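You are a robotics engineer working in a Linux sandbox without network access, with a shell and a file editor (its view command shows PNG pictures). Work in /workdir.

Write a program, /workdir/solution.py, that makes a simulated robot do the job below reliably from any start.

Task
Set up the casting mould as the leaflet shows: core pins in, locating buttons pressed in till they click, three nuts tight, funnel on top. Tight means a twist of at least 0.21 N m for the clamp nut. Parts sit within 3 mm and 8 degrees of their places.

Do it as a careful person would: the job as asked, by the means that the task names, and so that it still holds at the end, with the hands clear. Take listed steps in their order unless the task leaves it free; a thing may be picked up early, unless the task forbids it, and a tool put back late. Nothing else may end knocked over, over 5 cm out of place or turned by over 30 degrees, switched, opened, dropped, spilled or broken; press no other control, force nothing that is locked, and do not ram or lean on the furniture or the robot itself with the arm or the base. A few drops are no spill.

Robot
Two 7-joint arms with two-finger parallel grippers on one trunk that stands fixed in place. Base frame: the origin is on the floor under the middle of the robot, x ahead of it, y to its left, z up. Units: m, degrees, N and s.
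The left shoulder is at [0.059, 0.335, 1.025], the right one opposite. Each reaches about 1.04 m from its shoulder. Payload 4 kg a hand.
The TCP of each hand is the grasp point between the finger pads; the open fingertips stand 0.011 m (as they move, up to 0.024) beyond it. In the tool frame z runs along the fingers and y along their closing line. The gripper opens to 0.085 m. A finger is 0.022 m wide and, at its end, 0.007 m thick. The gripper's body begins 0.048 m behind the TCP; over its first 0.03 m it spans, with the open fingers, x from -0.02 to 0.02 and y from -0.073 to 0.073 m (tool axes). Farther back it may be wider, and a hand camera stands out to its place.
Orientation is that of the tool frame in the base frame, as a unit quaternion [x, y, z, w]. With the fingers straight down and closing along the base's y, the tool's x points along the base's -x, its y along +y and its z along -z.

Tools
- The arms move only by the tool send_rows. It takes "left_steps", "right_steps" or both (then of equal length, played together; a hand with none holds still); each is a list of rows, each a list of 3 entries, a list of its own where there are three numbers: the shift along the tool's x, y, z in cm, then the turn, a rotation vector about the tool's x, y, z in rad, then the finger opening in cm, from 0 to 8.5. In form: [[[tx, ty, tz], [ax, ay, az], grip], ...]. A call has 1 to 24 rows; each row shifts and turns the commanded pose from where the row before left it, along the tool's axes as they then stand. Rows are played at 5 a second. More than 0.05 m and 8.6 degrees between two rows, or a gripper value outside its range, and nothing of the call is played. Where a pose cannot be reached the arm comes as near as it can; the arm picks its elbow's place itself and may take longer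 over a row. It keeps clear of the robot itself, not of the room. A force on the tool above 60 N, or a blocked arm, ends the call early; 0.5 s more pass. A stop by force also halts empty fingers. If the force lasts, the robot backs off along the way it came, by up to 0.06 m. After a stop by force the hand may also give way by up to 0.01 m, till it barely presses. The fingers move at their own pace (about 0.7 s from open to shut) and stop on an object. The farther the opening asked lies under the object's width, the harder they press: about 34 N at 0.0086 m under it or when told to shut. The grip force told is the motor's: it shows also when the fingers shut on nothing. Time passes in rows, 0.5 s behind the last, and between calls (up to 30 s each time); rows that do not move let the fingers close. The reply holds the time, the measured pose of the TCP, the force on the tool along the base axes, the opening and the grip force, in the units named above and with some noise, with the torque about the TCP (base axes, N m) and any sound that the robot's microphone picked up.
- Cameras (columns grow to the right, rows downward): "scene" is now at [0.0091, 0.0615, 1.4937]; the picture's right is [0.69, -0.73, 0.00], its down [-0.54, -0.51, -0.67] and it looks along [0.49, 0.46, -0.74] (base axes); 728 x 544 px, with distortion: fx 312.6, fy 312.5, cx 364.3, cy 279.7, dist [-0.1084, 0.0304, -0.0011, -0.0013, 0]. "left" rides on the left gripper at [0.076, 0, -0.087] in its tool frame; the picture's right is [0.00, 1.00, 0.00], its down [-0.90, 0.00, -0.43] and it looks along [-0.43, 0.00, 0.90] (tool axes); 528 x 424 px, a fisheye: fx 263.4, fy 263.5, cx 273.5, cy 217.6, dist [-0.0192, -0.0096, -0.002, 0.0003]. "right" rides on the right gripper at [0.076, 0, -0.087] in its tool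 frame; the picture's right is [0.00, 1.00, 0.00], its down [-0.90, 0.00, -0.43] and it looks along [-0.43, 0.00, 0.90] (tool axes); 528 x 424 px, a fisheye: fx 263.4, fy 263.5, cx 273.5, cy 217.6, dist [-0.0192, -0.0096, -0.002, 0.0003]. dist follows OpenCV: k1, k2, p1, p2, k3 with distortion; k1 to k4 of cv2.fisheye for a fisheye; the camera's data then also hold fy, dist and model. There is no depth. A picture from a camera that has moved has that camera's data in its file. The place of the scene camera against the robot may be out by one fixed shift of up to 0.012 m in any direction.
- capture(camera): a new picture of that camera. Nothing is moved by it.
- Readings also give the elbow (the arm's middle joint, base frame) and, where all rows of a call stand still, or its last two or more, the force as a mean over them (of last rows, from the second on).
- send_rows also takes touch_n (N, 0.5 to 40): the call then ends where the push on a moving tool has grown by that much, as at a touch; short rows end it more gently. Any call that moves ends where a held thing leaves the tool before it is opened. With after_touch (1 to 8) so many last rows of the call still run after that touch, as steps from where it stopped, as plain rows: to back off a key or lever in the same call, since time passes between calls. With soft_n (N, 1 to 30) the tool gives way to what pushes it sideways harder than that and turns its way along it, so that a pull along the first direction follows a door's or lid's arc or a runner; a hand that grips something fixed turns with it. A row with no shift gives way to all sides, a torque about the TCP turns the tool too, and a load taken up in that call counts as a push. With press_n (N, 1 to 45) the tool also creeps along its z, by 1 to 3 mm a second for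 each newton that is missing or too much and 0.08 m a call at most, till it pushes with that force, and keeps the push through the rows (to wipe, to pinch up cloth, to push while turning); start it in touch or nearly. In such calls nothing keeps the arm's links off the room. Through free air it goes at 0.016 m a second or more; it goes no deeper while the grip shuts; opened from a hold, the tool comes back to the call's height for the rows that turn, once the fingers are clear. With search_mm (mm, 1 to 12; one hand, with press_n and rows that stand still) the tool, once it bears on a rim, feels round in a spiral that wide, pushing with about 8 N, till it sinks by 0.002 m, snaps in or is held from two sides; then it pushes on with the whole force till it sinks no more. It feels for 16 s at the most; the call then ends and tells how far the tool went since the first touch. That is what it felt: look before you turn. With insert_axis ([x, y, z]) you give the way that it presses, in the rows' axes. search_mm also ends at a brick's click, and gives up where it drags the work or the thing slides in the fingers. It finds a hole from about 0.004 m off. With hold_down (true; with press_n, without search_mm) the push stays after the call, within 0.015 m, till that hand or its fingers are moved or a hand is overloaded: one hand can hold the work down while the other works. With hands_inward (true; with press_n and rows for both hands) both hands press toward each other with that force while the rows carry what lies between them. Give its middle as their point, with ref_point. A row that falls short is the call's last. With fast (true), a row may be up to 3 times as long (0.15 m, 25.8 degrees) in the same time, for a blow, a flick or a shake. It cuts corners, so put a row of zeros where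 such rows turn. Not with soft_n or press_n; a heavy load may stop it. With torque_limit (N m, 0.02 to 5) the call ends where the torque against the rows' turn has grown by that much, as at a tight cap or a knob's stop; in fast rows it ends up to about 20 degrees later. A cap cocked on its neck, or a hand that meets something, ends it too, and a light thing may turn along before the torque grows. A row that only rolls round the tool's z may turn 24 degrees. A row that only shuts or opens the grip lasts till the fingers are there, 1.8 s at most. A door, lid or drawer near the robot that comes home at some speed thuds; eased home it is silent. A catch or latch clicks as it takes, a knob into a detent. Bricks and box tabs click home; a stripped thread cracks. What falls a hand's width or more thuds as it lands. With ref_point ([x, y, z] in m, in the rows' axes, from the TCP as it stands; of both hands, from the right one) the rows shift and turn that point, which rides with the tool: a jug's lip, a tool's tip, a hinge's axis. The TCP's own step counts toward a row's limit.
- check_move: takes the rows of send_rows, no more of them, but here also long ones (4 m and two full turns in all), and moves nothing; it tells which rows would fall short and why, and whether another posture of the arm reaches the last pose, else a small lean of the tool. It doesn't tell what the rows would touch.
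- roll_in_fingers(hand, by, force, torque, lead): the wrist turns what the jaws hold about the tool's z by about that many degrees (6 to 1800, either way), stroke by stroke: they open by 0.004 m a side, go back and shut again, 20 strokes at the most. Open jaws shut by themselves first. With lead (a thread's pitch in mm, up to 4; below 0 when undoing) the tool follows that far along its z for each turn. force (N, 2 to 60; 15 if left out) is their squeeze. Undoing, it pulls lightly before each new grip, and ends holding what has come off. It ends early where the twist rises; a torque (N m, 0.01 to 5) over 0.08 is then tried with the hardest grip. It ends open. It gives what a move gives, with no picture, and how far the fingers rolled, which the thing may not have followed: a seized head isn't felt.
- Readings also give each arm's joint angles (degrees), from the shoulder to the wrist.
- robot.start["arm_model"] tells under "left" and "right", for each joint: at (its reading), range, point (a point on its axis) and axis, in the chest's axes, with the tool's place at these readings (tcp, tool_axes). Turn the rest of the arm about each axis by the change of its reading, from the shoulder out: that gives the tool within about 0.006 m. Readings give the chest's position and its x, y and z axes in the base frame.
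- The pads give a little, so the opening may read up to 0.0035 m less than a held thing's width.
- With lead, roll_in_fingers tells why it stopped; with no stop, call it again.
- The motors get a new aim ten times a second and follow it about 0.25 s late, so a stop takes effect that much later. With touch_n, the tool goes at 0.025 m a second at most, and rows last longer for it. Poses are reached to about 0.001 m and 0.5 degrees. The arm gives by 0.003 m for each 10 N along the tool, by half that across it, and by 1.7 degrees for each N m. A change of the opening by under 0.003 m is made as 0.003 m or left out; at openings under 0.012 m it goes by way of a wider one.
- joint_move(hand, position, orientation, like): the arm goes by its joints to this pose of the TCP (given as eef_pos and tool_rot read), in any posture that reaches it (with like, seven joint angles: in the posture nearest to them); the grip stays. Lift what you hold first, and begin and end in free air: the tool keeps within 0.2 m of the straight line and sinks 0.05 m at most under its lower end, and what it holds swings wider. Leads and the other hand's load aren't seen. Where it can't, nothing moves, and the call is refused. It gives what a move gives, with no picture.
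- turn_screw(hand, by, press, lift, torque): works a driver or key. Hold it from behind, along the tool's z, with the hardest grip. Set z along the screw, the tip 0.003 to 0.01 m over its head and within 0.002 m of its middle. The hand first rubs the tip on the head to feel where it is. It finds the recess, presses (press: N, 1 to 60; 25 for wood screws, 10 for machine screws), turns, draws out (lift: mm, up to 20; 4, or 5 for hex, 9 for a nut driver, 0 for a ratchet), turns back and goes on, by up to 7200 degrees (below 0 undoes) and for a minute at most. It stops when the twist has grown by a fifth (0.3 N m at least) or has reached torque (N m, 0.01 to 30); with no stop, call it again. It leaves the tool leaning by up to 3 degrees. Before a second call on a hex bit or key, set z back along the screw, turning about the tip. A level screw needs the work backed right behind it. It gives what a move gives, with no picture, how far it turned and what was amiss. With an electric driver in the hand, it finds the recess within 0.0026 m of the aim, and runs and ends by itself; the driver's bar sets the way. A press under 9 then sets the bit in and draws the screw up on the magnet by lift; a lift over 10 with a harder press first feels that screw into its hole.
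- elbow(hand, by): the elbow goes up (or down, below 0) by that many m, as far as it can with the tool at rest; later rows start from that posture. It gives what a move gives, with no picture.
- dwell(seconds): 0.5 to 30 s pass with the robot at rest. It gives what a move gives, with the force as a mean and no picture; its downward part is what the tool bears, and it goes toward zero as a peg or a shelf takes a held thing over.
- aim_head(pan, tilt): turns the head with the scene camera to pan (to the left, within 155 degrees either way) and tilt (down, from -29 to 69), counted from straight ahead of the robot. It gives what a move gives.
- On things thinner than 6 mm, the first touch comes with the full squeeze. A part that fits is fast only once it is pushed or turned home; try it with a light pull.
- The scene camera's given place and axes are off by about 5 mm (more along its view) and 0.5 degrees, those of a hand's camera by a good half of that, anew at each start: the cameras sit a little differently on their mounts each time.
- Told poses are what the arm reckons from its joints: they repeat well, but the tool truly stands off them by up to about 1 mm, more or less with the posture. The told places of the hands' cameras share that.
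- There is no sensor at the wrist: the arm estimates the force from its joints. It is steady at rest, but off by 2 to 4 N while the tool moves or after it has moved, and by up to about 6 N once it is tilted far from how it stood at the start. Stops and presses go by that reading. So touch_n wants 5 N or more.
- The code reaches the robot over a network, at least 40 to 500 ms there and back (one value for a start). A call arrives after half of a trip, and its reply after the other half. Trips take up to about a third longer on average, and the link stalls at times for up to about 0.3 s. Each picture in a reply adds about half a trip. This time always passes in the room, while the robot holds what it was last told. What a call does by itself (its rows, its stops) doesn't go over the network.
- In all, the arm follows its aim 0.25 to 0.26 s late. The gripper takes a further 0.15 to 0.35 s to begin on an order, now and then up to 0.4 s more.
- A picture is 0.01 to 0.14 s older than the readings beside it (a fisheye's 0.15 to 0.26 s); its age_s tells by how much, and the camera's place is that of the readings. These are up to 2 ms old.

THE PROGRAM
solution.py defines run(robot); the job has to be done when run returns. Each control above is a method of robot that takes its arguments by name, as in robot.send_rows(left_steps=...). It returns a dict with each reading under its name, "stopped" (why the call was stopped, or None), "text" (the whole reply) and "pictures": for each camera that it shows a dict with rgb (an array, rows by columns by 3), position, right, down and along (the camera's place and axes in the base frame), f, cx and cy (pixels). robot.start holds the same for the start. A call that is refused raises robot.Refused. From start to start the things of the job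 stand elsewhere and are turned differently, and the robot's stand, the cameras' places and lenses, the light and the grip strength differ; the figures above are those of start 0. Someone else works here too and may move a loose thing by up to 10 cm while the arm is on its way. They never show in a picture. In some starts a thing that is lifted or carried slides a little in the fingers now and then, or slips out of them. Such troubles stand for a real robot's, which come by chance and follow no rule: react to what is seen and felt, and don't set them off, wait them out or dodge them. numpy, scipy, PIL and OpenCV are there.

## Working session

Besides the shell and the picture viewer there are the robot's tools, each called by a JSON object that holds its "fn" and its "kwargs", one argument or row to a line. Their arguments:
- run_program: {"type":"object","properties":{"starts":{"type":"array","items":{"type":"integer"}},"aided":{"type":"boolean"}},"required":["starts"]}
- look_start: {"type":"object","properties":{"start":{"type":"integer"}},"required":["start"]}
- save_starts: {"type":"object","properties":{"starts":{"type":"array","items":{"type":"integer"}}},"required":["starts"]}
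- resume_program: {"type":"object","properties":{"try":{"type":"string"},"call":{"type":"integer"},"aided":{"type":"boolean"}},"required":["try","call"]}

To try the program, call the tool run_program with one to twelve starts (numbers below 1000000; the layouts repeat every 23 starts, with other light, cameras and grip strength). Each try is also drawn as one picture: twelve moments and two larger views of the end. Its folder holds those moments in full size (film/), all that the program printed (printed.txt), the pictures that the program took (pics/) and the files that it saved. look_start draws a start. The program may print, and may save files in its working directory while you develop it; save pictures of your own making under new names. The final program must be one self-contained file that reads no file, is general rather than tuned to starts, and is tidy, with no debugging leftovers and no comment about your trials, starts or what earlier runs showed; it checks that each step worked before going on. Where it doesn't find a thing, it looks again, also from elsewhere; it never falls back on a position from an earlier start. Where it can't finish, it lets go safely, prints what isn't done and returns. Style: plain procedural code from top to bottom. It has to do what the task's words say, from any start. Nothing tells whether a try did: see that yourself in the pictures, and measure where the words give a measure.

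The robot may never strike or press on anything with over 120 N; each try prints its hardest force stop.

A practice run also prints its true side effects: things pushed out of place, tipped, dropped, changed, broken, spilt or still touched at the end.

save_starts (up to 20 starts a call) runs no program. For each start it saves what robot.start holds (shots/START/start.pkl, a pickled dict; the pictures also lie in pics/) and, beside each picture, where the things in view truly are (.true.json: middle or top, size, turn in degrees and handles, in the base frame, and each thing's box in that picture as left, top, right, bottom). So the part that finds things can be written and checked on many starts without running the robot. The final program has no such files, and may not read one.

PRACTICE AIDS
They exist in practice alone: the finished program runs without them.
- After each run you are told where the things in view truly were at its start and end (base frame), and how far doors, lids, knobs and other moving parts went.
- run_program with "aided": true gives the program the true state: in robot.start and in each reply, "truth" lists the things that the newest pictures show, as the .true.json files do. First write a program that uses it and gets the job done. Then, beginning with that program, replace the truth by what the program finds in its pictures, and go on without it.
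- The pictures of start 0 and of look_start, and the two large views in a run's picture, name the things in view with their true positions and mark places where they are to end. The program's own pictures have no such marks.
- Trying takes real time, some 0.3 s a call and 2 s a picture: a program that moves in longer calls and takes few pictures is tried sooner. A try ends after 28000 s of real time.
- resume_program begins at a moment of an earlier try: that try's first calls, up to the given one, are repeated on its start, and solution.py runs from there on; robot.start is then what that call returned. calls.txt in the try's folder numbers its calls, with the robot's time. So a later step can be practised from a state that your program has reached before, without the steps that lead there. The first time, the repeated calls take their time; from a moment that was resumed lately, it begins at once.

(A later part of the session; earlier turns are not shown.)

```bash
cd /workdir && ls && wc -l src/* && cat src/10_base* src/20_arm* src/30_room* src/40_move*
```

```text
dev.py
devtail.py
e1.py
e10.py
e11.py
e12.py
e13.py
e14.py
e15.py
e16.py
e2.py
e3.py
e4.py
e5.py
e6.py
e7.py
e8.py
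e9.py
ed.py
geo.py
kin.py
lg.sh
mk.sh
mont.py
off.py
off2.py
pics
rs.sh
runs
shots
solution.py
src
start0
t_a.py
t_b.py
t_c.py
t_cal.py
t_d.py
t_e.py
t_f.py
t_find.py
t_fit.py
t_g.py
t_h.py
t_i.py
t_ik.py
t_j.py
t_k.py
t_l.py
t_m.py
t_n.py
t_o.py
t_o2.py
t_p.py
t_plan.py
t_q.py
t_r.py
t_s.py
t_t.py
tab.py
v
   70 src/10_base.py
   43 src/20_arm.py
   98 src/30_room.py
  102 src/40_move.py
  171 src/50_camera.py
  124 src/60_shapes.py
  163 src/65_fit.py
  312 src/70_find.py
  189 src/75_look.py
  250 src/80_plan.py
  232 src/85_handle.py
  116 src/90_main.py
 1870 total
"""Sets up the casting mould in the leaflet's order.

Lengths are in m and angles in degrees. A hand pose is [x, y, z, yaw, tilt]: the hand camera looks along
yaw, the fingers lean that way by tilt, and they always close along a level line.
"""
import heapq
from contextlib import suppress
from functools import lru_cache
from itertools import combinations, islice, product
from types import SimpleNamespace as Record

import cv2
import numpy as np
from scipy.spatial.transform import Rotation

HANDS = ("left", "right")
UP = np.array([0.0, 0.0, 1.0])
WIDE = 0.085
STEPS = {"lower": 1, "pin": 3, "button": 3, "upper": 1, "plate": 1, "nut": 3, "funnel": 1}

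W = Record()  # the robot, its latest readings and all that is known of the bench


class Trouble(Exception):
    """A step did not work; the caller looks again and retries."""


# ---------------------------------------------------------------- geometry

def wrap(angle, period=360.0):
    return (angle + period / 2) % period - period / 2


def heading(angle):
    a = np.radians(angle)
    return np.stack([np.cos(a), np.sin(a), np.zeros_like(a)], -1)


def bearing(v):
    return np.degrees(np.arctan2(v[1], v[0]))


def gap(a, b):
    return float(np.hypot(a[0] - b[0], a[1] - b[1]))


def unit(v):
    return v / (np.linalg.norm(v, axis=-1, keepdims=True) + 1e-12)


def turn_z(angle):
    c, s = np.cos(np.radians(angle)), np.sin(np.radians(angle))
    return np.array([[c, -s, 0], [s, c, 0], [0, 0, 1]])


def turn_y(angle):
    c, s = np.cos(np.radians(angle)), np.sin(np.radians(angle))
    return np.array([[c, 0, s], [0, 1, 0], [-s, 0, c]])


def turn_by(rotvec):
    return cv2.Rodrigues(np.array(rotvec, float))[0]


def tool_axes(pose):
    return turn_z(pose[3]) @ turn_y(180 - pose[4])


def shifted(pose, by):
    return np.r_[pose[:3] + by, pose[3:]]


# ---------------------------------------------------------------- the arm's reach

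def read_arm(hand):
    """Link lengths, shoulder and joint signs from the robot's own model."""
    model = W.robot.start["arm_model"][hand]
    points, axes = np.array(model["point"]), np.array(model["axis"])
    links = [UP, points[3] - points[1], points[5] - points[3], np.array(model["tcp"]) - points[5]]
    return Record(shoulder=np.r_[points[0, :2], points[1, 2]] + W.robot.start["chest position"],
                  lengths=[np.linalg.norm(link) for link in links[1:]],
                  signs=[np.sign(axes[2 * i] @ links[i]) for i in range(4)],
                  opening=WIDE, command=None, camera_fix=np.zeros(6), held=None)


def posture(hand, pose):
    """Joint angles, elbow and wrist with the elbow up, and how near the arm is to a limit (1 = at it)."""
    arm = W.arms[hand]
    upper, fore, tool = arm.lengths
    axes = tool_axes(pose)
    wrist = pose[:3] - tool * axes[:, 2]
    to_wrist = wrist - arm.shoulder
    span, level, swing = np.linalg.norm(to_wrist), np.hypot(*to_wrist[:2]), bearing(to_wrist)
    bend = np.arccos(np.clip((span ** 2 - upper ** 2 - fore ** 2) / (2 * upper * fore), -1, 1))
    lean = np.arctan2(level, to_wrist[2]) - np.arctan2(fore * np.sin(bend), upper + fore * np.cos(bend))
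    lean, bend = np.degrees([lean, bend])
    elbow = arm.shoulder + upper * turn_z(swing) @ turn_y(lean)[:, 2]
    m = turn_y(-lean - bend) @ turn_z(-swing) @ axes
    twist, nod = bearing(m[:, 2]), np.degrees(np.arccos(np.clip(m[2, 2], -1, 1)))
    roll = np.degrees(np.arctan2(-m[2, 1], m[2, 0]))
    s = arm.signs
    joints = np.array([s[0] * swing, lean, 0, bend, s[2] * twist, nod, s[3] * roll])
    strain = max(abs(span - 0.5) / 0.222, abs(nod - 66) / 47, abs(twist) / 115, abs(roll) / 164,
                 abs(swing) / 140, 0.19 / max(level, 0.01))
    return Record(joints=joints, elbow=elbow, wrist=wrist, strain=strain)


def unwound(hand, pose, roll=None):
    """The pose with its yaw in the full turn that has the wrist at about that roll, or well away from its stops."""
    if roll is None:
        roll = posture(hand, pose).joints[6]
    middle = bearing(pose[:3] - W.arms[hand].shoulder) + 180 - roll * W.arms[hand].signs[3]
    return np.r_[pose[:3], middle + wrap(pose[3] - middle), pose[4]]


# ---------------------------------------------------------------- keeping clear of things

def tip_reach(opening):
    """How far the fingertips stand beyond the TCP; they swing forward as they shut."""
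    return np.sqrt(0.0575 ** 2 - (opening / 2 - 0.0057) ** 2) - 0.0332


@lru_cache(maxsize=None)
def hand_balls(opening):
    """The hand as balls [x, y, z, radius] in the tool frame; the first 48 are the two pads."""
    half, tip = opening * 500, tip_reach(opening) * 1000
    outer = 63 - 8 * (1 - opening / WIDE)
    finger = [(x, half + 3.5, tip - 3.5 - 4.4 * k, 3.5) for x in (-7.8, 0, 7.8) for k in range(8)]
    links = [(x, half + 8.5, tip - 11 - 6 * k, 5) for x in (-3, 3) for k in range(6)]
    links += [(x, half + y, tip - z, 7) for x in (-6.5, 6.5) for y, z in ((8, 44), (16, 47), (25, 50))]
    for s in np.linspace(0.17, 1, 6):
        links.append((0, (half + 25) * (1 - s) + outer * s, (tip - 50) * (1 - s) - (70 + half * 0.45) * s, 9))
        links += [(x, (half + 7.5) * (1 - s) + 13 * s, (tip - 48) * (1 - s) - 78 * s, 7) for x in (-12.5, 12.5)]
    links += [(0, 20, -70, 20), (0, 40, -86, 16), (-38, 8, -96, 16), (-38, 8, -112, 16), (50, 26, -155, 25)]
    body = [(0, 0, -68, 20), (80, 0, -98, 20), (55, 0, -112, 12), (50, 0, -155, 25)]
    body += [(x, y, -110, 14) for x, y, _ in 25 * heading(np.arange(0, 360, 45))]
    body += [(0, 0, -z, 41 if z < 200 else 49) for z in range(135, 320, 30)]
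    mirror = np.array([1, -1, 1, 1])
    return np.vstack([finger, finger * mirror, links, links * mirror, body]) / 1000


def post(centre, radius, top):
    return [centre[0], centre[1], 0, 0, 0, radius, top]


def block(centre, yaw, half_length, half_width, top):
    return [centre[0], centre[1], yaw, half_length, half_width, 0, top]


def distances(points, solids):
    """Distance from each point to the nearest of the upright solids made by post() and block()."""
    solids = np.asarray(solids)
    dx, dy = points[:, :1] - solids[:, 0], points[:, 1:2] - solids[:, 1]
    c, s = np.cos(np.radians(solids[:, 2])), np.sin(np.radians(solids[:, 2]))
    u, v = np.abs(dx * c + dy * s) - solids[:, 3], np.abs(dy * c - dx * s) - solids[:, 4]
    side = np.hypot(np.maximum(u, 0), np.maximum(v, 0)) + np.minimum(np.maximum(u, v), 0) - solids[:, 5]
    above = points[:, 2:] - solids[:, 6]
    return (np.hypot(np.maximum(side, 0), np.maximum(above, 0)) + np.minimum(np.maximum(side, above), 0)).min(1)


def clearance(hand, pose, balls, solids):
    """Least distance of hand, load and forearm from the solids; -1 if the pose is out of reach."""
    arm = posture(hand, pose)
    if arm.strain > 1:
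        return -1.0
    forearm = np.linspace(arm.wrist, arm.elbow, 5)
    points = np.vstack([balls[:, :3] @ tool_axes(pose).T + pose[:3], forearm])
    return float((distances(points, solids) - np.r_[balls[:, 3], [0.06] * 5]).min())


def effort(a, b):
    return np.linalg.norm(a[:3] - b[:3]) + 0.0012 * abs(a[3] - b[3]) + 0.002 * abs(a[4] - b[4])


def find_way(hand, start, goal, balls, solids, margin=0.012):
    """The shortest chain of straight moves that stays in reach and clear, or None."""
    shoulder = W.arms[hand].shoulder
    nodes = [start, goal]
    tilts = {start[4], goal[4]} | (set() if W.arms[hand].held else {0.0})
    for end in (start, goal):
        inward = heading(bearing(shoulder - end[:3]))
        for lift in (0.0, 0.03, 0.07, 0.12, 0.2, 0.3):
            for pull in (-0.1, 0.0, 0.04, 0.1, 0.22):
                nodes += [np.r_[end[:3] + lift * UP + pull * inward, end[3], tilt] for tilt in tilts]
    nodes = nodes[:2] + [n for n in nodes[2:] if clearance(hand, n, balls, solids) > margin]
    ends = [(end, clearance(hand, end, balls, solids)) for end in (start, goal)]

    def free(a, b):
        count = int(effort(a, b) / 0.012) + 2
        for s in sorted(np.linspace(0, 1, count + 1)[1:-1], key=lambda s: abs(s - 0.5)):
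            pose = a + s * (b - a)
            need = min([margin] + [room - 0.001 + 0.15 * effort(pose, end) for end, room in ends])
            if clearance(hand, pose, balls, solids) < need:
                return False
        return True

    ways, offers = {}, [(0.0, 0.0, 0, [])]
    for _ in range(1500):
        if not offers:
            break
        _, cost, i, before = heapq.heappop(offers)
        if i in ways or (before and not free(nodes[before[-1]], nodes[i])):
            continue
        ways[i] = before + [i]
        if i == 1:
            return [nodes[k] for k in ways[i][1:]]
        for k, node in enumerate(nodes):
            if k not in ways:
                total = cost + effort(nodes[i], node) + 0.03
                heapq.heappush(offers, (total + 1.3 * effort(node, goal), total, k, ways[i]))
    return None


# ---------------------------------------------------------------- moving

def call(control, **arguments):
    try:
        reply = getattr(W.robot, control)(**arguments)
    except W.robot.Refused as refusal:
        raise Trouble("%s was refused: %s" % (control, refusal))
    W.now.update(reply)
    W.sounds += str(reply.get("heard", ""))
    return reply


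def measured(hand):
    return np.array(W.now[hand + "_eef_pos"]), Rotation.from_quat(W.now[hand + "_tool_rot"]).as_matrix()


def width(hand):
    return W.now[hand + "_gripper_width"]


def where(hand):
    position, axes = measured(hand)
    yaw = bearing(axes[:, 1]) - 90
    tilt = np.degrees(np.arctan2(axes[:, 2] @ heading(yaw), -axes[2, 2]))
    return unwound(hand, np.r_[position, yaw, tilt], W.now[hand + "_joint angles"][6])


def rows_through(hand, poses, pace):
    """Rows that lead from the pose last commanded through the poses, pace metres a row at most."""
    position, axes = W.arms[hand].command
    last, rows = np.r_[position, where(hand)[3:]], []
    for pose in poses:
        step = pose - last
        count = int(max(np.linalg.norm(step[:3]) / pace, np.hypot(*step[3:]) / min(8.0, 330 * pace))) + 1
        for k in range(1, count + 1):
            then = last + step * k / count
            turn = Rotation.from_matrix(axes.T @ tool_axes(then)).as_rotvec()
            rows.append([(100 * axes.T @ (then[:3] - position)).tolist(), turn.tolist(), 100 * W.arms[hand].opening])
            position, axes = then[:3], tool_axes(then)
        last = pose
    return rows


def follow(hand, poses, pace=0.04, **options):
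    """Moves in straight lines through the poses. Tells why the move was stopped, if it was."""
    arm = W.arms[hand]
    rows = rows_through(hand, poses, pace) + [[[0, 0, 0], [0, 0, 0], 100 * arm.opening]] * 2
    stopped = None
    for first in range(0, len(rows), 24):
        stopped = call("send_rows", **{hand + "_steps": rows[first:first + 24]}, **options)["stopped"]
        if stopped:
            break
    arm.command = (poses[-1][:3], tool_axes(poses[-1]))
    position, axes = measured(hand)
    if stopped or np.linalg.norm(position - arm.command[0]) > 0.003 or np.abs(axes - arm.command[1]).max() > 0.03:
        arm.command = (position, axes)
    if arm.held and (width(hand) < 0.005 or "left the tool" in str(stopped)):
        raise Trouble("the %s slipped out of the fingers" % drop(hand).kind)
    return stopped


def drop(hand):
    """Lists the part that has left the fingers as lying somewhere under them."""
    arm = W.arms[hand]
    position, axes = measured(hand)
    thing = part(arm.held.thing.kind, np.r_[(position + axes @ arm.held.position)[:2], W.top])
    arm.held, thing.astray = None, True
    W.things.append(thing)
    return thing


def settle(hand, pose):
    """Goes to the pose and trims away what the joints' friction leaves."""
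    arm = W.arms[hand]
    follow(hand, [pose], pace=0.02)
    for _ in range(4):
        position, axes = measured(hand)
        off, askew = position - pose[:3], Rotation.from_matrix(axes @ tool_axes(pose).T).as_rotvec()
        if np.linalg.norm(off) < 0.0006 and np.linalg.norm(askew) < 0.004:
            break
        arm.command = (arm.command[0] + 0.6 * off, turn_by(0.6 * askew) @ arm.command[1])
        follow(hand, [pose])


def set_opening(hand, opening):
    W.arms[hand].opening = opening
    call("send_rows", **{hand + "_steps": [[[0, 0, 0], [0, 0, 0], 100 * opening]]})


def swing_to(hand, pose):
    """Moves by the joints, into the elbow-up posture that the plans assume."""
    call("joint_move", hand=hand, position=pose[:3].tolist(), like=posture(hand, pose).joints.tolist(),
         orientation=Rotation.from_matrix(tool_axes(pose)).as_quat().tolist())
    W.arms[hand].command = measured(hand)


def rest_pose(hand):
    side = 1 if hand == "left" else -1
    place = W.arms[hand].shoulder + 0.36 * heading(40 * side) + 0.2 * UP
    return unwound(hand, np.r_[place, -10 * side, 0])
```

```bash
cd /workdir && cat src/50_camera* src/60_shapes* src/65_fit*
```

```text
# ---------------------------------------------------------------- cameras

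def make_view(picture, hand=None, tool=None, opening=WIDE):
    """A picture with its lens and place; the pixels that the hand or the lens' rim hide are marked."""
    view = Record(hand=hand, lens=picture, rgb=picture["rgb"].astype(np.float32), channels={}, tool=tool,
                  told=(np.array(picture["position"], float),
                        np.array([picture["right"], picture["down"], picture["along"]], float).T))
    usable = np.ones(view.rgb.shape[:2], np.uint8)
    if hand:
        rows, columns = np.indices(usable.shape)
        usable[np.hypot(columns - columns.mean(), rows - rows.mean()) > 0.5 * usable.shape[1]] = 0
        balls = hand_balls(opening)
        balls = balls[balls[:, 2] > -0.09]
        centres = balls[:, :3] @ tool[1].T + tool[0]
        sizes = 1.1 * picture["f"] * balls[:, 3] / np.linalg.norm(centres - eye(view)[0], axis=1)
        for pixel, size in zip(project(view, centres), sizes):
            cv2.circle(usable, (round(pixel[0]), round(pixel[1])), round(size) + 3, 0, -1)
    usable[:2] = usable[-2:] = usable[:, :2] = usable[:, -2:] = 0
    view.usable = usable
    return view


def capture(hand):
    """A picture from a hand's camera, once the arm has come to rest."""
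    call("dwell", seconds=0.5)
    return make_view(W.robot.capture(camera=hand)["pictures"][hand], hand, measured(hand), width(hand))


def eye(view, fix=None):
    """Place and axes of the camera, with the error of its mount taken out."""
    position, axes = view.told
    if fix is None and view.hand:
        fix = W.arms[view.hand].camera_fix
    return view.told if fix is None else (position + axes @ fix[:3], axes @ turn_by(fix[3:6]))


def lens_radius(lens, angle):
    """Distance from the picture's middle, in focal lengths, of a ray at this angle to the axis."""
    k = lens["dist"]
    if lens["model"] == "fisheye":
        return angle * np.polyval([k[3], k[2], k[1], k[0], 1], angle ** 2)
    slope = np.tan(np.minimum(angle, 1.3))
    return slope * np.polyval([k[4], k[1], k[0], 1], slope ** 2)


def project(view, points):
    position, axes = eye(view)
    local = (points - position) @ axes
    aside = np.hypot(local[..., 0], local[..., 1]) + 1e-12
    lens = view.lens
    scale = lens_radius(lens, np.minimum(np.arctan2(aside, local[..., 2]), 1.5)) / aside
    return local[..., :2] * scale[..., None] * [lens["f"], lens["fy"]] + [lens["cx"], lens["cy"]]


def on_level(view, pixels, z, fix=None):
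    """Where the rays through the pixels meet the level plane at height z."""
    lens = view.lens
    flat = (pixels - np.array([lens["cx"], lens["cy"]])) / [lens["f"], lens["fy"]]
    angles = np.linspace(0, 1.25, 500)
    angle = np.interp(np.linalg.norm(flat, axis=-1), lens_radius(lens, angles), angles)[..., None]
    position, axes = eye(view, fix)
    ray = np.concatenate([unit(flat) * np.sin(angle), np.cos(angle)], -1) @ axes.T
    return position + ray * ((z - position[2]) / np.minimum(ray[..., 2:], -1e-3))


def sample(image, pixels, method=cv2.INTER_LINEAR):
    return cv2.remap(image, pixels.astype(np.float32), None, method)


def level_grid(centre, z, half, step):
    offsets = np.arange(-half, half, step)
    x, y = np.meshgrid(centre[0] + offsets, centre[1] + offsets)
    return np.stack([x, y, np.full_like(x, z)], -1)


def from_above(view, grid):
    """The picture laid onto a level grid, and which of its cells the picture shows."""
    pixels = project(view, grid)
    return sample(view.rgb, pixels, cv2.INTER_CUBIC), sample(view.usable, pixels, cv2.INTER_NEAREST) > 0


def blur(image, sigma):
    return cv2.GaussianBlur(np.asarray(image, np.float32), (0, 0), sigma)


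def balance(view):
    """Scales the colours so that the grey bench top reads 1 in each."""
    colours, shown = from_above(view, level_grid(W.middle, W.top, 0.25, 0.005))
    colours = colours[shown] if shown.sum() > 200 else view.rgb[view.usable > 0]
    greyish = colours[np.ptp(colours, axis=1) < 0.3 * colours.max(1)]
    typical = np.median(greyish.mean(1))
    view.rgb = view.rgb / np.median(greyish[np.abs(greyish.mean(1) - typical) < 0.3 * typical], axis=0)
    view.rgb, view.channels = view.rgb.astype(np.float32), {}
    return view


def grain(view, grid, step):
    """The bench's fine pattern as seen from above, and where there is nothing but that pattern."""
    colours, shown = from_above(view, grid)
    light = np.log(np.maximum(colours.mean(2), 0.05))
    pattern = blur(light, 0.0008 / step) - blur(light, 0.004 / step)
    smooth = blur(colours, 0.002 / step)
    plain = shown & (np.abs(pattern) < 0.2) & (np.ptp(smooth, axis=2) < 0.17 * smooth.mean(2))
    plain &= (smooth.mean(2) > 0.55) & (smooth.mean(2) < 1.35)
    size = int(0.008 / step) | 1
    return pattern, cv2.erode(plain.astype(np.uint8), np.ones((size, size))) > 0


def match_grain(views, step, reach):
    """For pairs of views, each view's number with the pixels at which it shows the same bench spots as the other."""
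    grid = level_grid(W.middle, W.top, 0.42, step)
    grains = [grain(view, grid, step) for view in views]
    half, slack, matches = 14, int(reach / step) + 1, []
    spots = range(half + slack, len(grid) - half - slack, 2 * half - 6)
    for i, j in combinations(range(len(views)), 2):
        (first, first_plain), (second, second_plain) = grains[i], grains[j]
        pairs = []
        for row, column in product(spots, spots):
            patch = np.s_[row - half:row + half + 1, column - half:column + half + 1]
            if not (first_plain[patch].all() and second_plain[patch].mean() > 0.9):
                continue
            around = second[row - half - slack:row + half + slack + 1, column - half - slack:column + half + slack + 1]
            likeness = cv2.matchTemplate(around, first[patch], cv2.TM_CCOEFF_NORMED)
            _, best, _, (x, y) = cv2.minMaxLoc(likeness)
            if best > 0.5 and 0 < x < 2 * slack and 0 < y < 2 * slack:
                shift = [x + peak(*likeness[y, x - 1:x + 2]) - slack, y + peak(*likeness[y - 1:y + 2, x]) - slack, 0]
                pairs.append([grid[row, column], grid[row, column] + step * np.array(shift)])
        if pairs:
            pairs = np.array(pairs)
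            matches.append([(i, project(views[i], pairs[:, 0])), (j, project(views[j], pairs[:, 1]))])
    return matches


def peak(before, at, after):
    """Offset of a parabola's top from the middle of three samples."""
    return np.clip(0.5 * (before - after) / np.minimum(before - 2 * at + after, -1e-9), -1, 1)


def calibrate(views, step, reach, height_doubt=0.005):
    """Finds the bench's height and the cameras' mounting errors that make the views agree on the grain.

    The unknowns are the height, six for each camera's mount, and six for the small error of each view's pose.
    """
    rows, misses = [], []
    for pair in match_grain(views, step, reach):
        row, miss = np.zeros((pair[0][1].size, 13 + 6 * len(views))), 0
        for sign, (k, pixels) in zip((1, -1), pair):
            view, fix = views[k], W.arms[views[k].hand].camera_fix
            spots = [on_level(view, pixels, W.top + d[0], fix + d[1:])[:, :2].ravel() for d in 1e-5 * np.eye(8, 7)]
            slopes = sign * (np.array(spots[:7]) - spots[7]).T / 1e-5
            row[:, 0] += slopes[:, 0]
            for first in (1 + 6 * HANDS.index(view.hand), 13 + 6 * k):
                row[:, first:first + 6] += slopes[:, 1:]
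            miss -= sign * spots[7]
        rows.append(row)
        misses.append(miss)
    if sum(map(len, misses)) < 50:
        raise Trouble("too little of the bench top is seen to set the cameras by")
    rows, misses = np.vstack(rows), np.concatenate(misses)
    spread = np.r_[height_doubt, np.tile(np.repeat([0.002, 0.004], 3), 2), np.tile(np.repeat([0.0004, 0.0008], 3), len(views))]
    so_far = np.r_[0, W.arms["left"].camera_fix, W.arms["right"].camera_fix, np.zeros(6 * len(views))]
    change = np.zeros(len(spread))
    for scale in np.geomspace(reach, 0.25 * step, 8):
        trust = 1 / (scale ** 2 + (misses - rows @ change) ** 2)
        change = np.linalg.solve(rows.T @ (rows * trust[:, None]) + np.diag(spread ** -2),
                                 rows.T @ (trust * misses) - so_far * spread ** -2)
    W.top += change[0]
    W.arms["left"].camera_fix += change[1:7]
    W.arms["right"].camera_fix += change[7:13]


# ---------------------------------------------------------------- the parts' shapes

STUD_CIRCLE, BUTTON_CIRCLE, PIN_CIRCLE = 0.064, 0.039, 0.0358
TABLE_TOP, STUD_TOP, HALF, PLATE, RACK_TOP = 0.014, 0.074, 0.016, 0.008, 0.016
SUNK = {"pin": 0.009, "button": 0.007, "funnel": 0.014}  # how deep a part sits in its hole
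LEAFLET_WIDTH, LEAFLET_HEIGHT, LEAFLET_DEPTH = 0.42, 0.265, 0.134
THIRDS = np.array([0.0, 120.0, 240.0])
RACK_HOLES = np.array([[x, y, RACK_TOP] for y in (-0.021, 0.021) for x in (-0.045, 0, 0.045)])


def wall(centre, radius, low, high, hole=False, sign=1, arc=(0, 360)):
    """Points along an upright round wall: rows of x, y, low, high, outward x and y, sign of the contrast."""
    count = max(10, int(np.radians(arc[1] - arc[0]) * radius / 0.004))
    out = heading(arc[0] + (np.arange(count) + 0.5) * (arc[1] - arc[0]) / count)[:, :2]
    return np.c_[centre[:2] + radius * out, np.tile([low, high], (count, 1)), -out if hole else out, [sign] * count]


def straight_wall(start, end, low, high):
    """Like wall(), for a flat face that has the part on its left."""
    count = int(gap(start, end) / 0.004)
    out = unit(np.array([end[1] - start[1], start[0] - end[0]]))
    return np.c_[np.linspace(start[:2], end[:2], count), np.tile([low, high, *out, 1], (count, 1))]


def holes(circle, first, radius, z, sign=1):
    return [wall(circle * heading(a), radius, z, z, True, sign) for a in first + THIRDS]


def lathe(*profile, at=(0, 0, 0)):
    """A convex turned piece from (radius, height) pairs in mm, from the bottom up."""
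    profile = [(0, profile[0][1]), *profile, (0, profile[-1][1])]
    return Record(at=np.array(at, float), profile=np.array(profile) / 1000)


def shape(channel, radius, height, walls=(), pieces=(), sign=1, contrast=0.1, period=120):
    return Record(channel=channel, radius=radius, height=height, pieces=pieces, sign=sign, contrast=contrast,
                  period=period, walls=np.vstack(walls) if walls else np.zeros((0, 7)))


def plate_walls():
    walls = [wall(0 * UP, 0.0182, 0, PLATE, True)]
    for a in THIRDS:
        along, across = heading(a), 0.011 * heading(a + 90)
        walls += [wall(STUD_CIRCLE * along, 0.011, 0, PLATE, arc=(a - 90, a + 90)),
                  wall(STUD_CIRCLE * along, 0.0045, PLATE, PLATE, True),
                  wall(0 * UP, 0.031, 0, PLATE, arc=(a + 28, a + 92)),
                  straight_wall(0.033 * along - across, STUD_CIRCLE * along - across, 0, PLATE),
                  straight_wall(STUD_CIRCLE * along + across, 0.033 * along + across, 0, PLATE)]
    return walls


def rack_walls():
    corners = np.array([[1, 1], [-1, 1], [-1, -1], [1, -1], [1, 1]]) * [0.066, 0.036]
    return ([straight_wall(a, b, 0, RACK_TOP) for a, b in zip(corners, corners[1:])]
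            + [wall(hole, 0.0047, RACK_TOP, RACK_TOP, True) for hole in RACK_HOLES])


def studs(lowest):
    return [lathe((4, 1000 * lowest), (4, 70), (3, 74), at=STUD_CIRCLE * heading(a)) for a in THIRDS]


SHAPES = {
    "table": shape("light", 0.08, TABLE_TOP, [wall(0 * UP, 0.08, TABLE_TOP, TABLE_TOP, sign=0)], studs(0.016),
                   sign=0, contrast=0.05),
    "lower": shape("red", 0.075, HALF, [wall(0 * UP, 0.075, 0, HALF), wall(0 * UP, 0.0175, HALF, HALF, True),
                                        *holes(STUD_CIRCLE, 0, 0.0045, HALF), *holes(BUTTON_CIRCLE, 0, 0.0045, HALF),
                                        *holes(PIN_CIRCLE, 60, 0.0045, HALF)]),
    "upper": shape("dark", 0.075, HALF, [wall(0 * UP, 0.075, 0, HALF), wall(0 * UP, 0.0175, HALF, HALF, True, -1),
                                         *holes(STUD_CIRCLE, 0, 0.0045, HALF, -1),
                                         *holes(BUTTON_CIRCLE, 0, 0.0072, HALF, -1),
                                         *holes(PIN_CIRCLE, 60, 0.0072, HALF, -1)]),
    "plate": shape("blue", 0.075, PLATE, plate_walls()),
    "rack": shape("red", 0.077, RACK_TOP, rack_walls(), contrast=0.05, period=180),
    "funnel": shape("sharp", 0.027, 0.046, [wall(0 * UP, 0.0235, 0.046, 0.046, sign=0)],
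                    [lathe((15, 0), (17, 3), (17, 14)), lathe((22, 14), (27, 22), (27, 46))], sign=0, contrast=0.03, period=0),
    "nut": shape("yellow", 0.015, 0.014, [wall(0 * UP, 0.0035, 0.014, 0.014, True)],
                 [lathe((8, 0), (8, 5.5)), lathe((14.2, 5.5), (14.8, 6.1), (14.8, 13.4), (14.2, 14))], period=0),
    "pin": shape("yellow", 0.0065, 0.024, period=0,
                 pieces=[lathe((2.4, 0), (3.7, 2), (3.7, 8.5)), lathe((5, 8.5), (6, 9.3), (6, 18.5), (4.3, 23.8))]),
    "button": shape("sharp", 0.0065, 0.0196, sign=0, contrast=0.02, period=0,
                    pieces=[lathe((2.4, 0), (4.3, 2), (4.3, 7.1)), lathe((6.5, 7.1), (6.5, 16), (4, 19.6))]),
}


def part(kind, position, axes=None):
    """A part's origin is the middle of its underside, and its z points up when it stands as in the mould."""
    return Record(kind=kind, shape=SHAPES[kind], position=np.array(position, float), axes=np.eye(3) if axes is None else axes,
                  score=0.0, seated=kind == "table", astray=False, failures=0)


def middle(thing):
    return thing.position + thing.axes[:, 2] * thing.shape.height / 2


def yaw_of(thing):
    return bearing(thing.axes[:, 0])


def lying(thing):
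    return abs(thing.axes[2, 2]) < 0.7


def small(thing):
    return thing.shape.radius < 0.01


def those(kind):
    return [thing for thing in W.things if thing.kind == kind]


def the(kind):
    if not those(kind):
        raise Trouble("the %s is not found" % kind)
    return those(kind)[0]


def others(*skip):
    return [thing for thing in W.things if not any(thing is other for other in skip)]


def mould():
    return [thing for thing in W.things if thing.seated]


# ---------------------------------------------------------------- fitting shapes to pictures

def channel(view, name):
    """An image in which a part of that colour is brighter than what lies around it."""
    if name not in view.channels:
        red, green, blue = np.moveaxis(blur(view.rgb, 0.6), 2, 0)
        light = (red + green + blue) / 3
        yellow = ((red + green) / 2 - blue) / (light + 0.3)
        level = np.log(light + 0.1)
        view.channels[name] = {"red": red - (green + blue) / 2, "blue": blue - red, "yellow": yellow,
                               "light": level, "dark": -level, "sharp": blur(level, 0.7) - blur(level, 2.5)}[name]
    return view.channels[name]


def lathe_outline(piece, camera, creases):
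    """Points and outward normals along the outline of a turned piece, all in the part's frame."""
    camera = camera - piece.at
    radius, height = piece.profile.T
    slope = unit(np.c_[np.diff(height), -np.diff(radius)])

    def ring(k, angles):
        out = heading(angles)
        facing = [(slope[j, 0] * (out @ camera - radius[k]) + slope[j, 1] * (camera[2] - height[k])) for j in (k - 1, k)]
        normals = [slope[j, 0] * out + slope[j, 1] * UP for j in (k - 1, k)]
        seen = np.maximum(*facing) > 0 if creases and slope[k - 1] @ slope[k] < 0.2 else facing[0] * facing[1] < 0
        normal = np.cross(np.cross(UP, out), radius[k] * out + height[k] * UP - camera)
        normal *= np.sign((normal * (normals[0] + normals[1])).sum(1))[:, None]
        return np.c_[radius[k] * out + height[k] * UP, unit(normal)][seen]

    spacing = 0.0012 if radius.max() < 0.01 else 0.0025
    found = [ring(k, np.arange(0, 360, np.degrees(spacing / radius[k]))) for k in range(1, len(radius) - 1)]
    for k in range(1, len(radius) - 2):
        cosine = (radius[k] - slope[k, 1] * (camera[2] - height[k]) / slope[k, 0]) / np.hypot(*camera[:2])
        count = int(gap(piece.profile[k], piece.profile[k + 1]) / spacing)
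        steps = piece.profile[k] + np.outer((np.arange(count) + 0.5) / max(count, 1), piece.profile[k + 1] - piece.profile[k])
        for side in (-1, 1) if abs(cosine) < 1 else ():
            out = heading(bearing(camera) + side * np.degrees(np.arccos(cosine)))
            found.append(np.c_[steps[:, :1] * out + steps[:, 1:] * UP, np.tile(slope[k, 0] * out + slope[k, 1] * UP, (count, 1))])
    found = np.vstack(found)
    return found[:, :3] + piece.at, found[:, 3:]


def overlaps(piece, points, camera, beyond):
    """Which of the lines of sight pass through the piece, on their way to the points or up to that far beyond."""
    sight = unit(points - camera)
    centre = piece.at + piece.profile[:, 1].mean() * UP
    size = np.hypot(piece.profile[:, 0].max(), np.ptp(piece.profile[:, 1]) / 2)
    along = (sight @ (centre - camera))[:, None] + np.linspace(-size, size, 41)
    probes = camera + sight[:, None] * along[..., None] - piece.at
    allowed = np.interp(probes[..., 2], piece.profile[1:-1, 1], piece.profile[1:-1, 0], left=-1, right=-1)
    within = along < np.linalg.norm(points - camera, axis=1, keepdims=True) + beyond
    return (within & (np.hypot(probes[..., 0], probes[..., 1]) < allowed + 0.0003)).any(1)


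def outline(thing, view, solids=()):
    """The part's visible edges: points, their pixels, outward directions in the picture, signs of contrast."""
    form, position = thing.shape, eye(view)[0]
    camera = (position - thing.position) @ thing.axes
    walls = form.walls
    seen = ((camera[:2] - walls[:, :2]) * walls[:, 4:6]).sum(1) > 0
    points = np.c_[walls[:, :2], np.where(seen, walls[:, 2], walls[:, 3])]
    out = np.c_[walls[:, 4:6], np.zeros(len(walls))]
    normals = unit(np.cross(np.cross(UP, out), points - camera))
    normals *= np.sign((normals * out).sum(1))[:, None]
    edges = [np.c_[points, normals, walls[:, 6]]]
    for piece in form.pieces:
        points, normals = lathe_outline(piece, camera, form.sign == 0)
        free = np.ones(len(points), bool)
        for other in form.pieces:
            if other is not piece and gap(other.at, piece.at) < 0.001:
                free &= ~overlaps(other, points, camera, form.sign)
        edges.append(np.c_[points, normals, np.full(len(points), form.sign)][free])
    edges = np.vstack(edges)
    points, normals = edges[:, :3] @ thing.axes.T + thing.position, edges[:, 3:6] @ thing.axes.T
    pixels = project(view, points)
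    shown = sample(view.usable, pixels[None], cv2.INTER_NEAREST)[0] > 0
    near = [solid for solid in solids if gap(solid, thing.position) < 0.2 and solid[6] > points[:, 2].min()]
    if near:
        probes = points[:, None] + unit(position - points)[:, None] * np.arange(0.003, 0.1, 0.004)[:, None]
        shown &= distances(probes.reshape(-1, 3), near).reshape(len(points), -1).min(1) > 0.0007
    directions = unit(project(view, points + 0.0005 * normals) - pixels)
    return Record(points=points[shown], pixels=pixels[shown], directions=directions[shown], signs=edges[shown, 6],
                  share=shown.mean())


def edge_strength(view, thing, edges, pixels):
    """How sharply the part's colour ends at the pixels (any number of sets of them, in rows)."""
    image = channel(view, thing.shape.channel)

    def drop(directions):
        return sample(image, pixels - 0.7 * directions) - sample(image, pixels + 0.7 * directions)

    across = drop(edges.directions)
    if (edges.signs == 0).any():
        across = np.where(edges.signs == 0, np.abs(across) - np.abs(drop(edges.directions[:, ::-1] * [1, -1])), across)
    return across * np.where(edges.signs < 0, -1, 1) / thing.shape.contrast


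def moved(thing, shift, rotvec=(0, 0, 0)):
    """A copy, shifted and turned about its middle."""
    turn, centre = turn_by(rotvec), middle(thing)
    copy = Record(**vars(thing))
    copy.position, copy.axes = centre + shift + turn @ (thing.position - centre), turn @ thing.axes
    return copy


def search(thing, views, reach, step, turns=(0,), solids=()):
    """The best place for the part among level shifts within reach and the given turns.

    Its score tells how much of the outline lies on edges; the views may disagree by a step.
    """
    grid = level_grid([step / 2, step / 2], 0, reach + step / 2, step)
    shifts, best = grid.reshape(-1, 3), None
    for turn in turns:
        trial = moved(thing, 0, np.radians(turn) * UP)
        total, count = np.zeros(grid.shape[:2]), 20
        for view in views:
            edges = outline(trial, view, solids)
            if len(edges.points):
                slide = [(project(view, edges.points + 0.001 * axis) - edges.pixels) / 0.001 for axis in np.eye(3)[:2]]
                pixels = edges.pixels + shifts[:, :1, None] * slide[0] + shifts[:, 1:2, None] * slide[1]
                scores = np.tanh(edge_strength(view, trial, edges, pixels)).sum(1).reshape(total.shape)
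                total += (scores + cv2.dilate(scores, np.ones((3, 3)))) / 2
                count += len(edges.points)
        if best is None or total.max() / count > best.score:
            best = moved(trial, shifts[total.argmax()])
            best.score = total.max() / count
    return best


def refine(thing, views, freedom, solids=(), frame=np.eye(3), ranges=(4, 3, 2, 1.5, 1.5)):
    """Fits the part to the edges near it. freedom: how far it may shift along and turn about the frame's axes."""
    freedom = np.maximum(np.r_[freedom[:3], np.radians(freedom[3:])], 1e-7)
    so_far = np.zeros(6)
    for reach in ranges:
        offsets = np.arange(-reach - 0.5, reach + 0.6, 0.5)
        rows, misses, weights = [], [], []
        for view in views:
            edges = outline(thing, view, solids)
            if len(edges.points) < 5:
                continue
            strength = edge_strength(view, thing, edges, edges.pixels + offsets[:, None, None] * edges.directions)
            best = 1 + (strength * np.exp(-0.5 * (offsets[:, None] / reach) ** 2))[1:-1].argmax(0)
            around = [strength[best + k, np.arange(len(best))] for k in (-1, 0, 1)]
            misses.append(offsets[best] + 0.5 * peak(*around))
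            weights.append(np.clip(around[1], 0, 1) ** 2 * (around[1] >= np.maximum(around[0], around[2])))
            pull = np.stack([((project(view, edges.points + 1e-4 * axis) - edges.pixels) * edges.directions).sum(1)
                             for axis in np.eye(3)], 1) / 1e-4
            rows.append(np.c_[pull @ frame, np.cross(edges.points - middle(thing), pull) @ frame])
        if not rows:
            break
        rows, misses, weights, step = np.vstack(rows), np.concatenate(misses), np.concatenate(weights), np.zeros(6)
        for _ in range(4):
            trust = weights / (1 + ((misses - rows @ step) / (0.3 * reach)) ** 2)
            step = np.linalg.solve(rows.T @ (rows * trust[:, None]) + np.diag(freedom ** -2),
                                   rows.T @ (trust * misses) - so_far * freedom ** -2)
        so_far += step
        thing = moved(thing, frame @ step[:3], frame @ step[3:])
    scored = moved(thing, 0)
    scored.score = search(thing, views, 0.0004, 0.0004, solids=solids).score
    return scored
```

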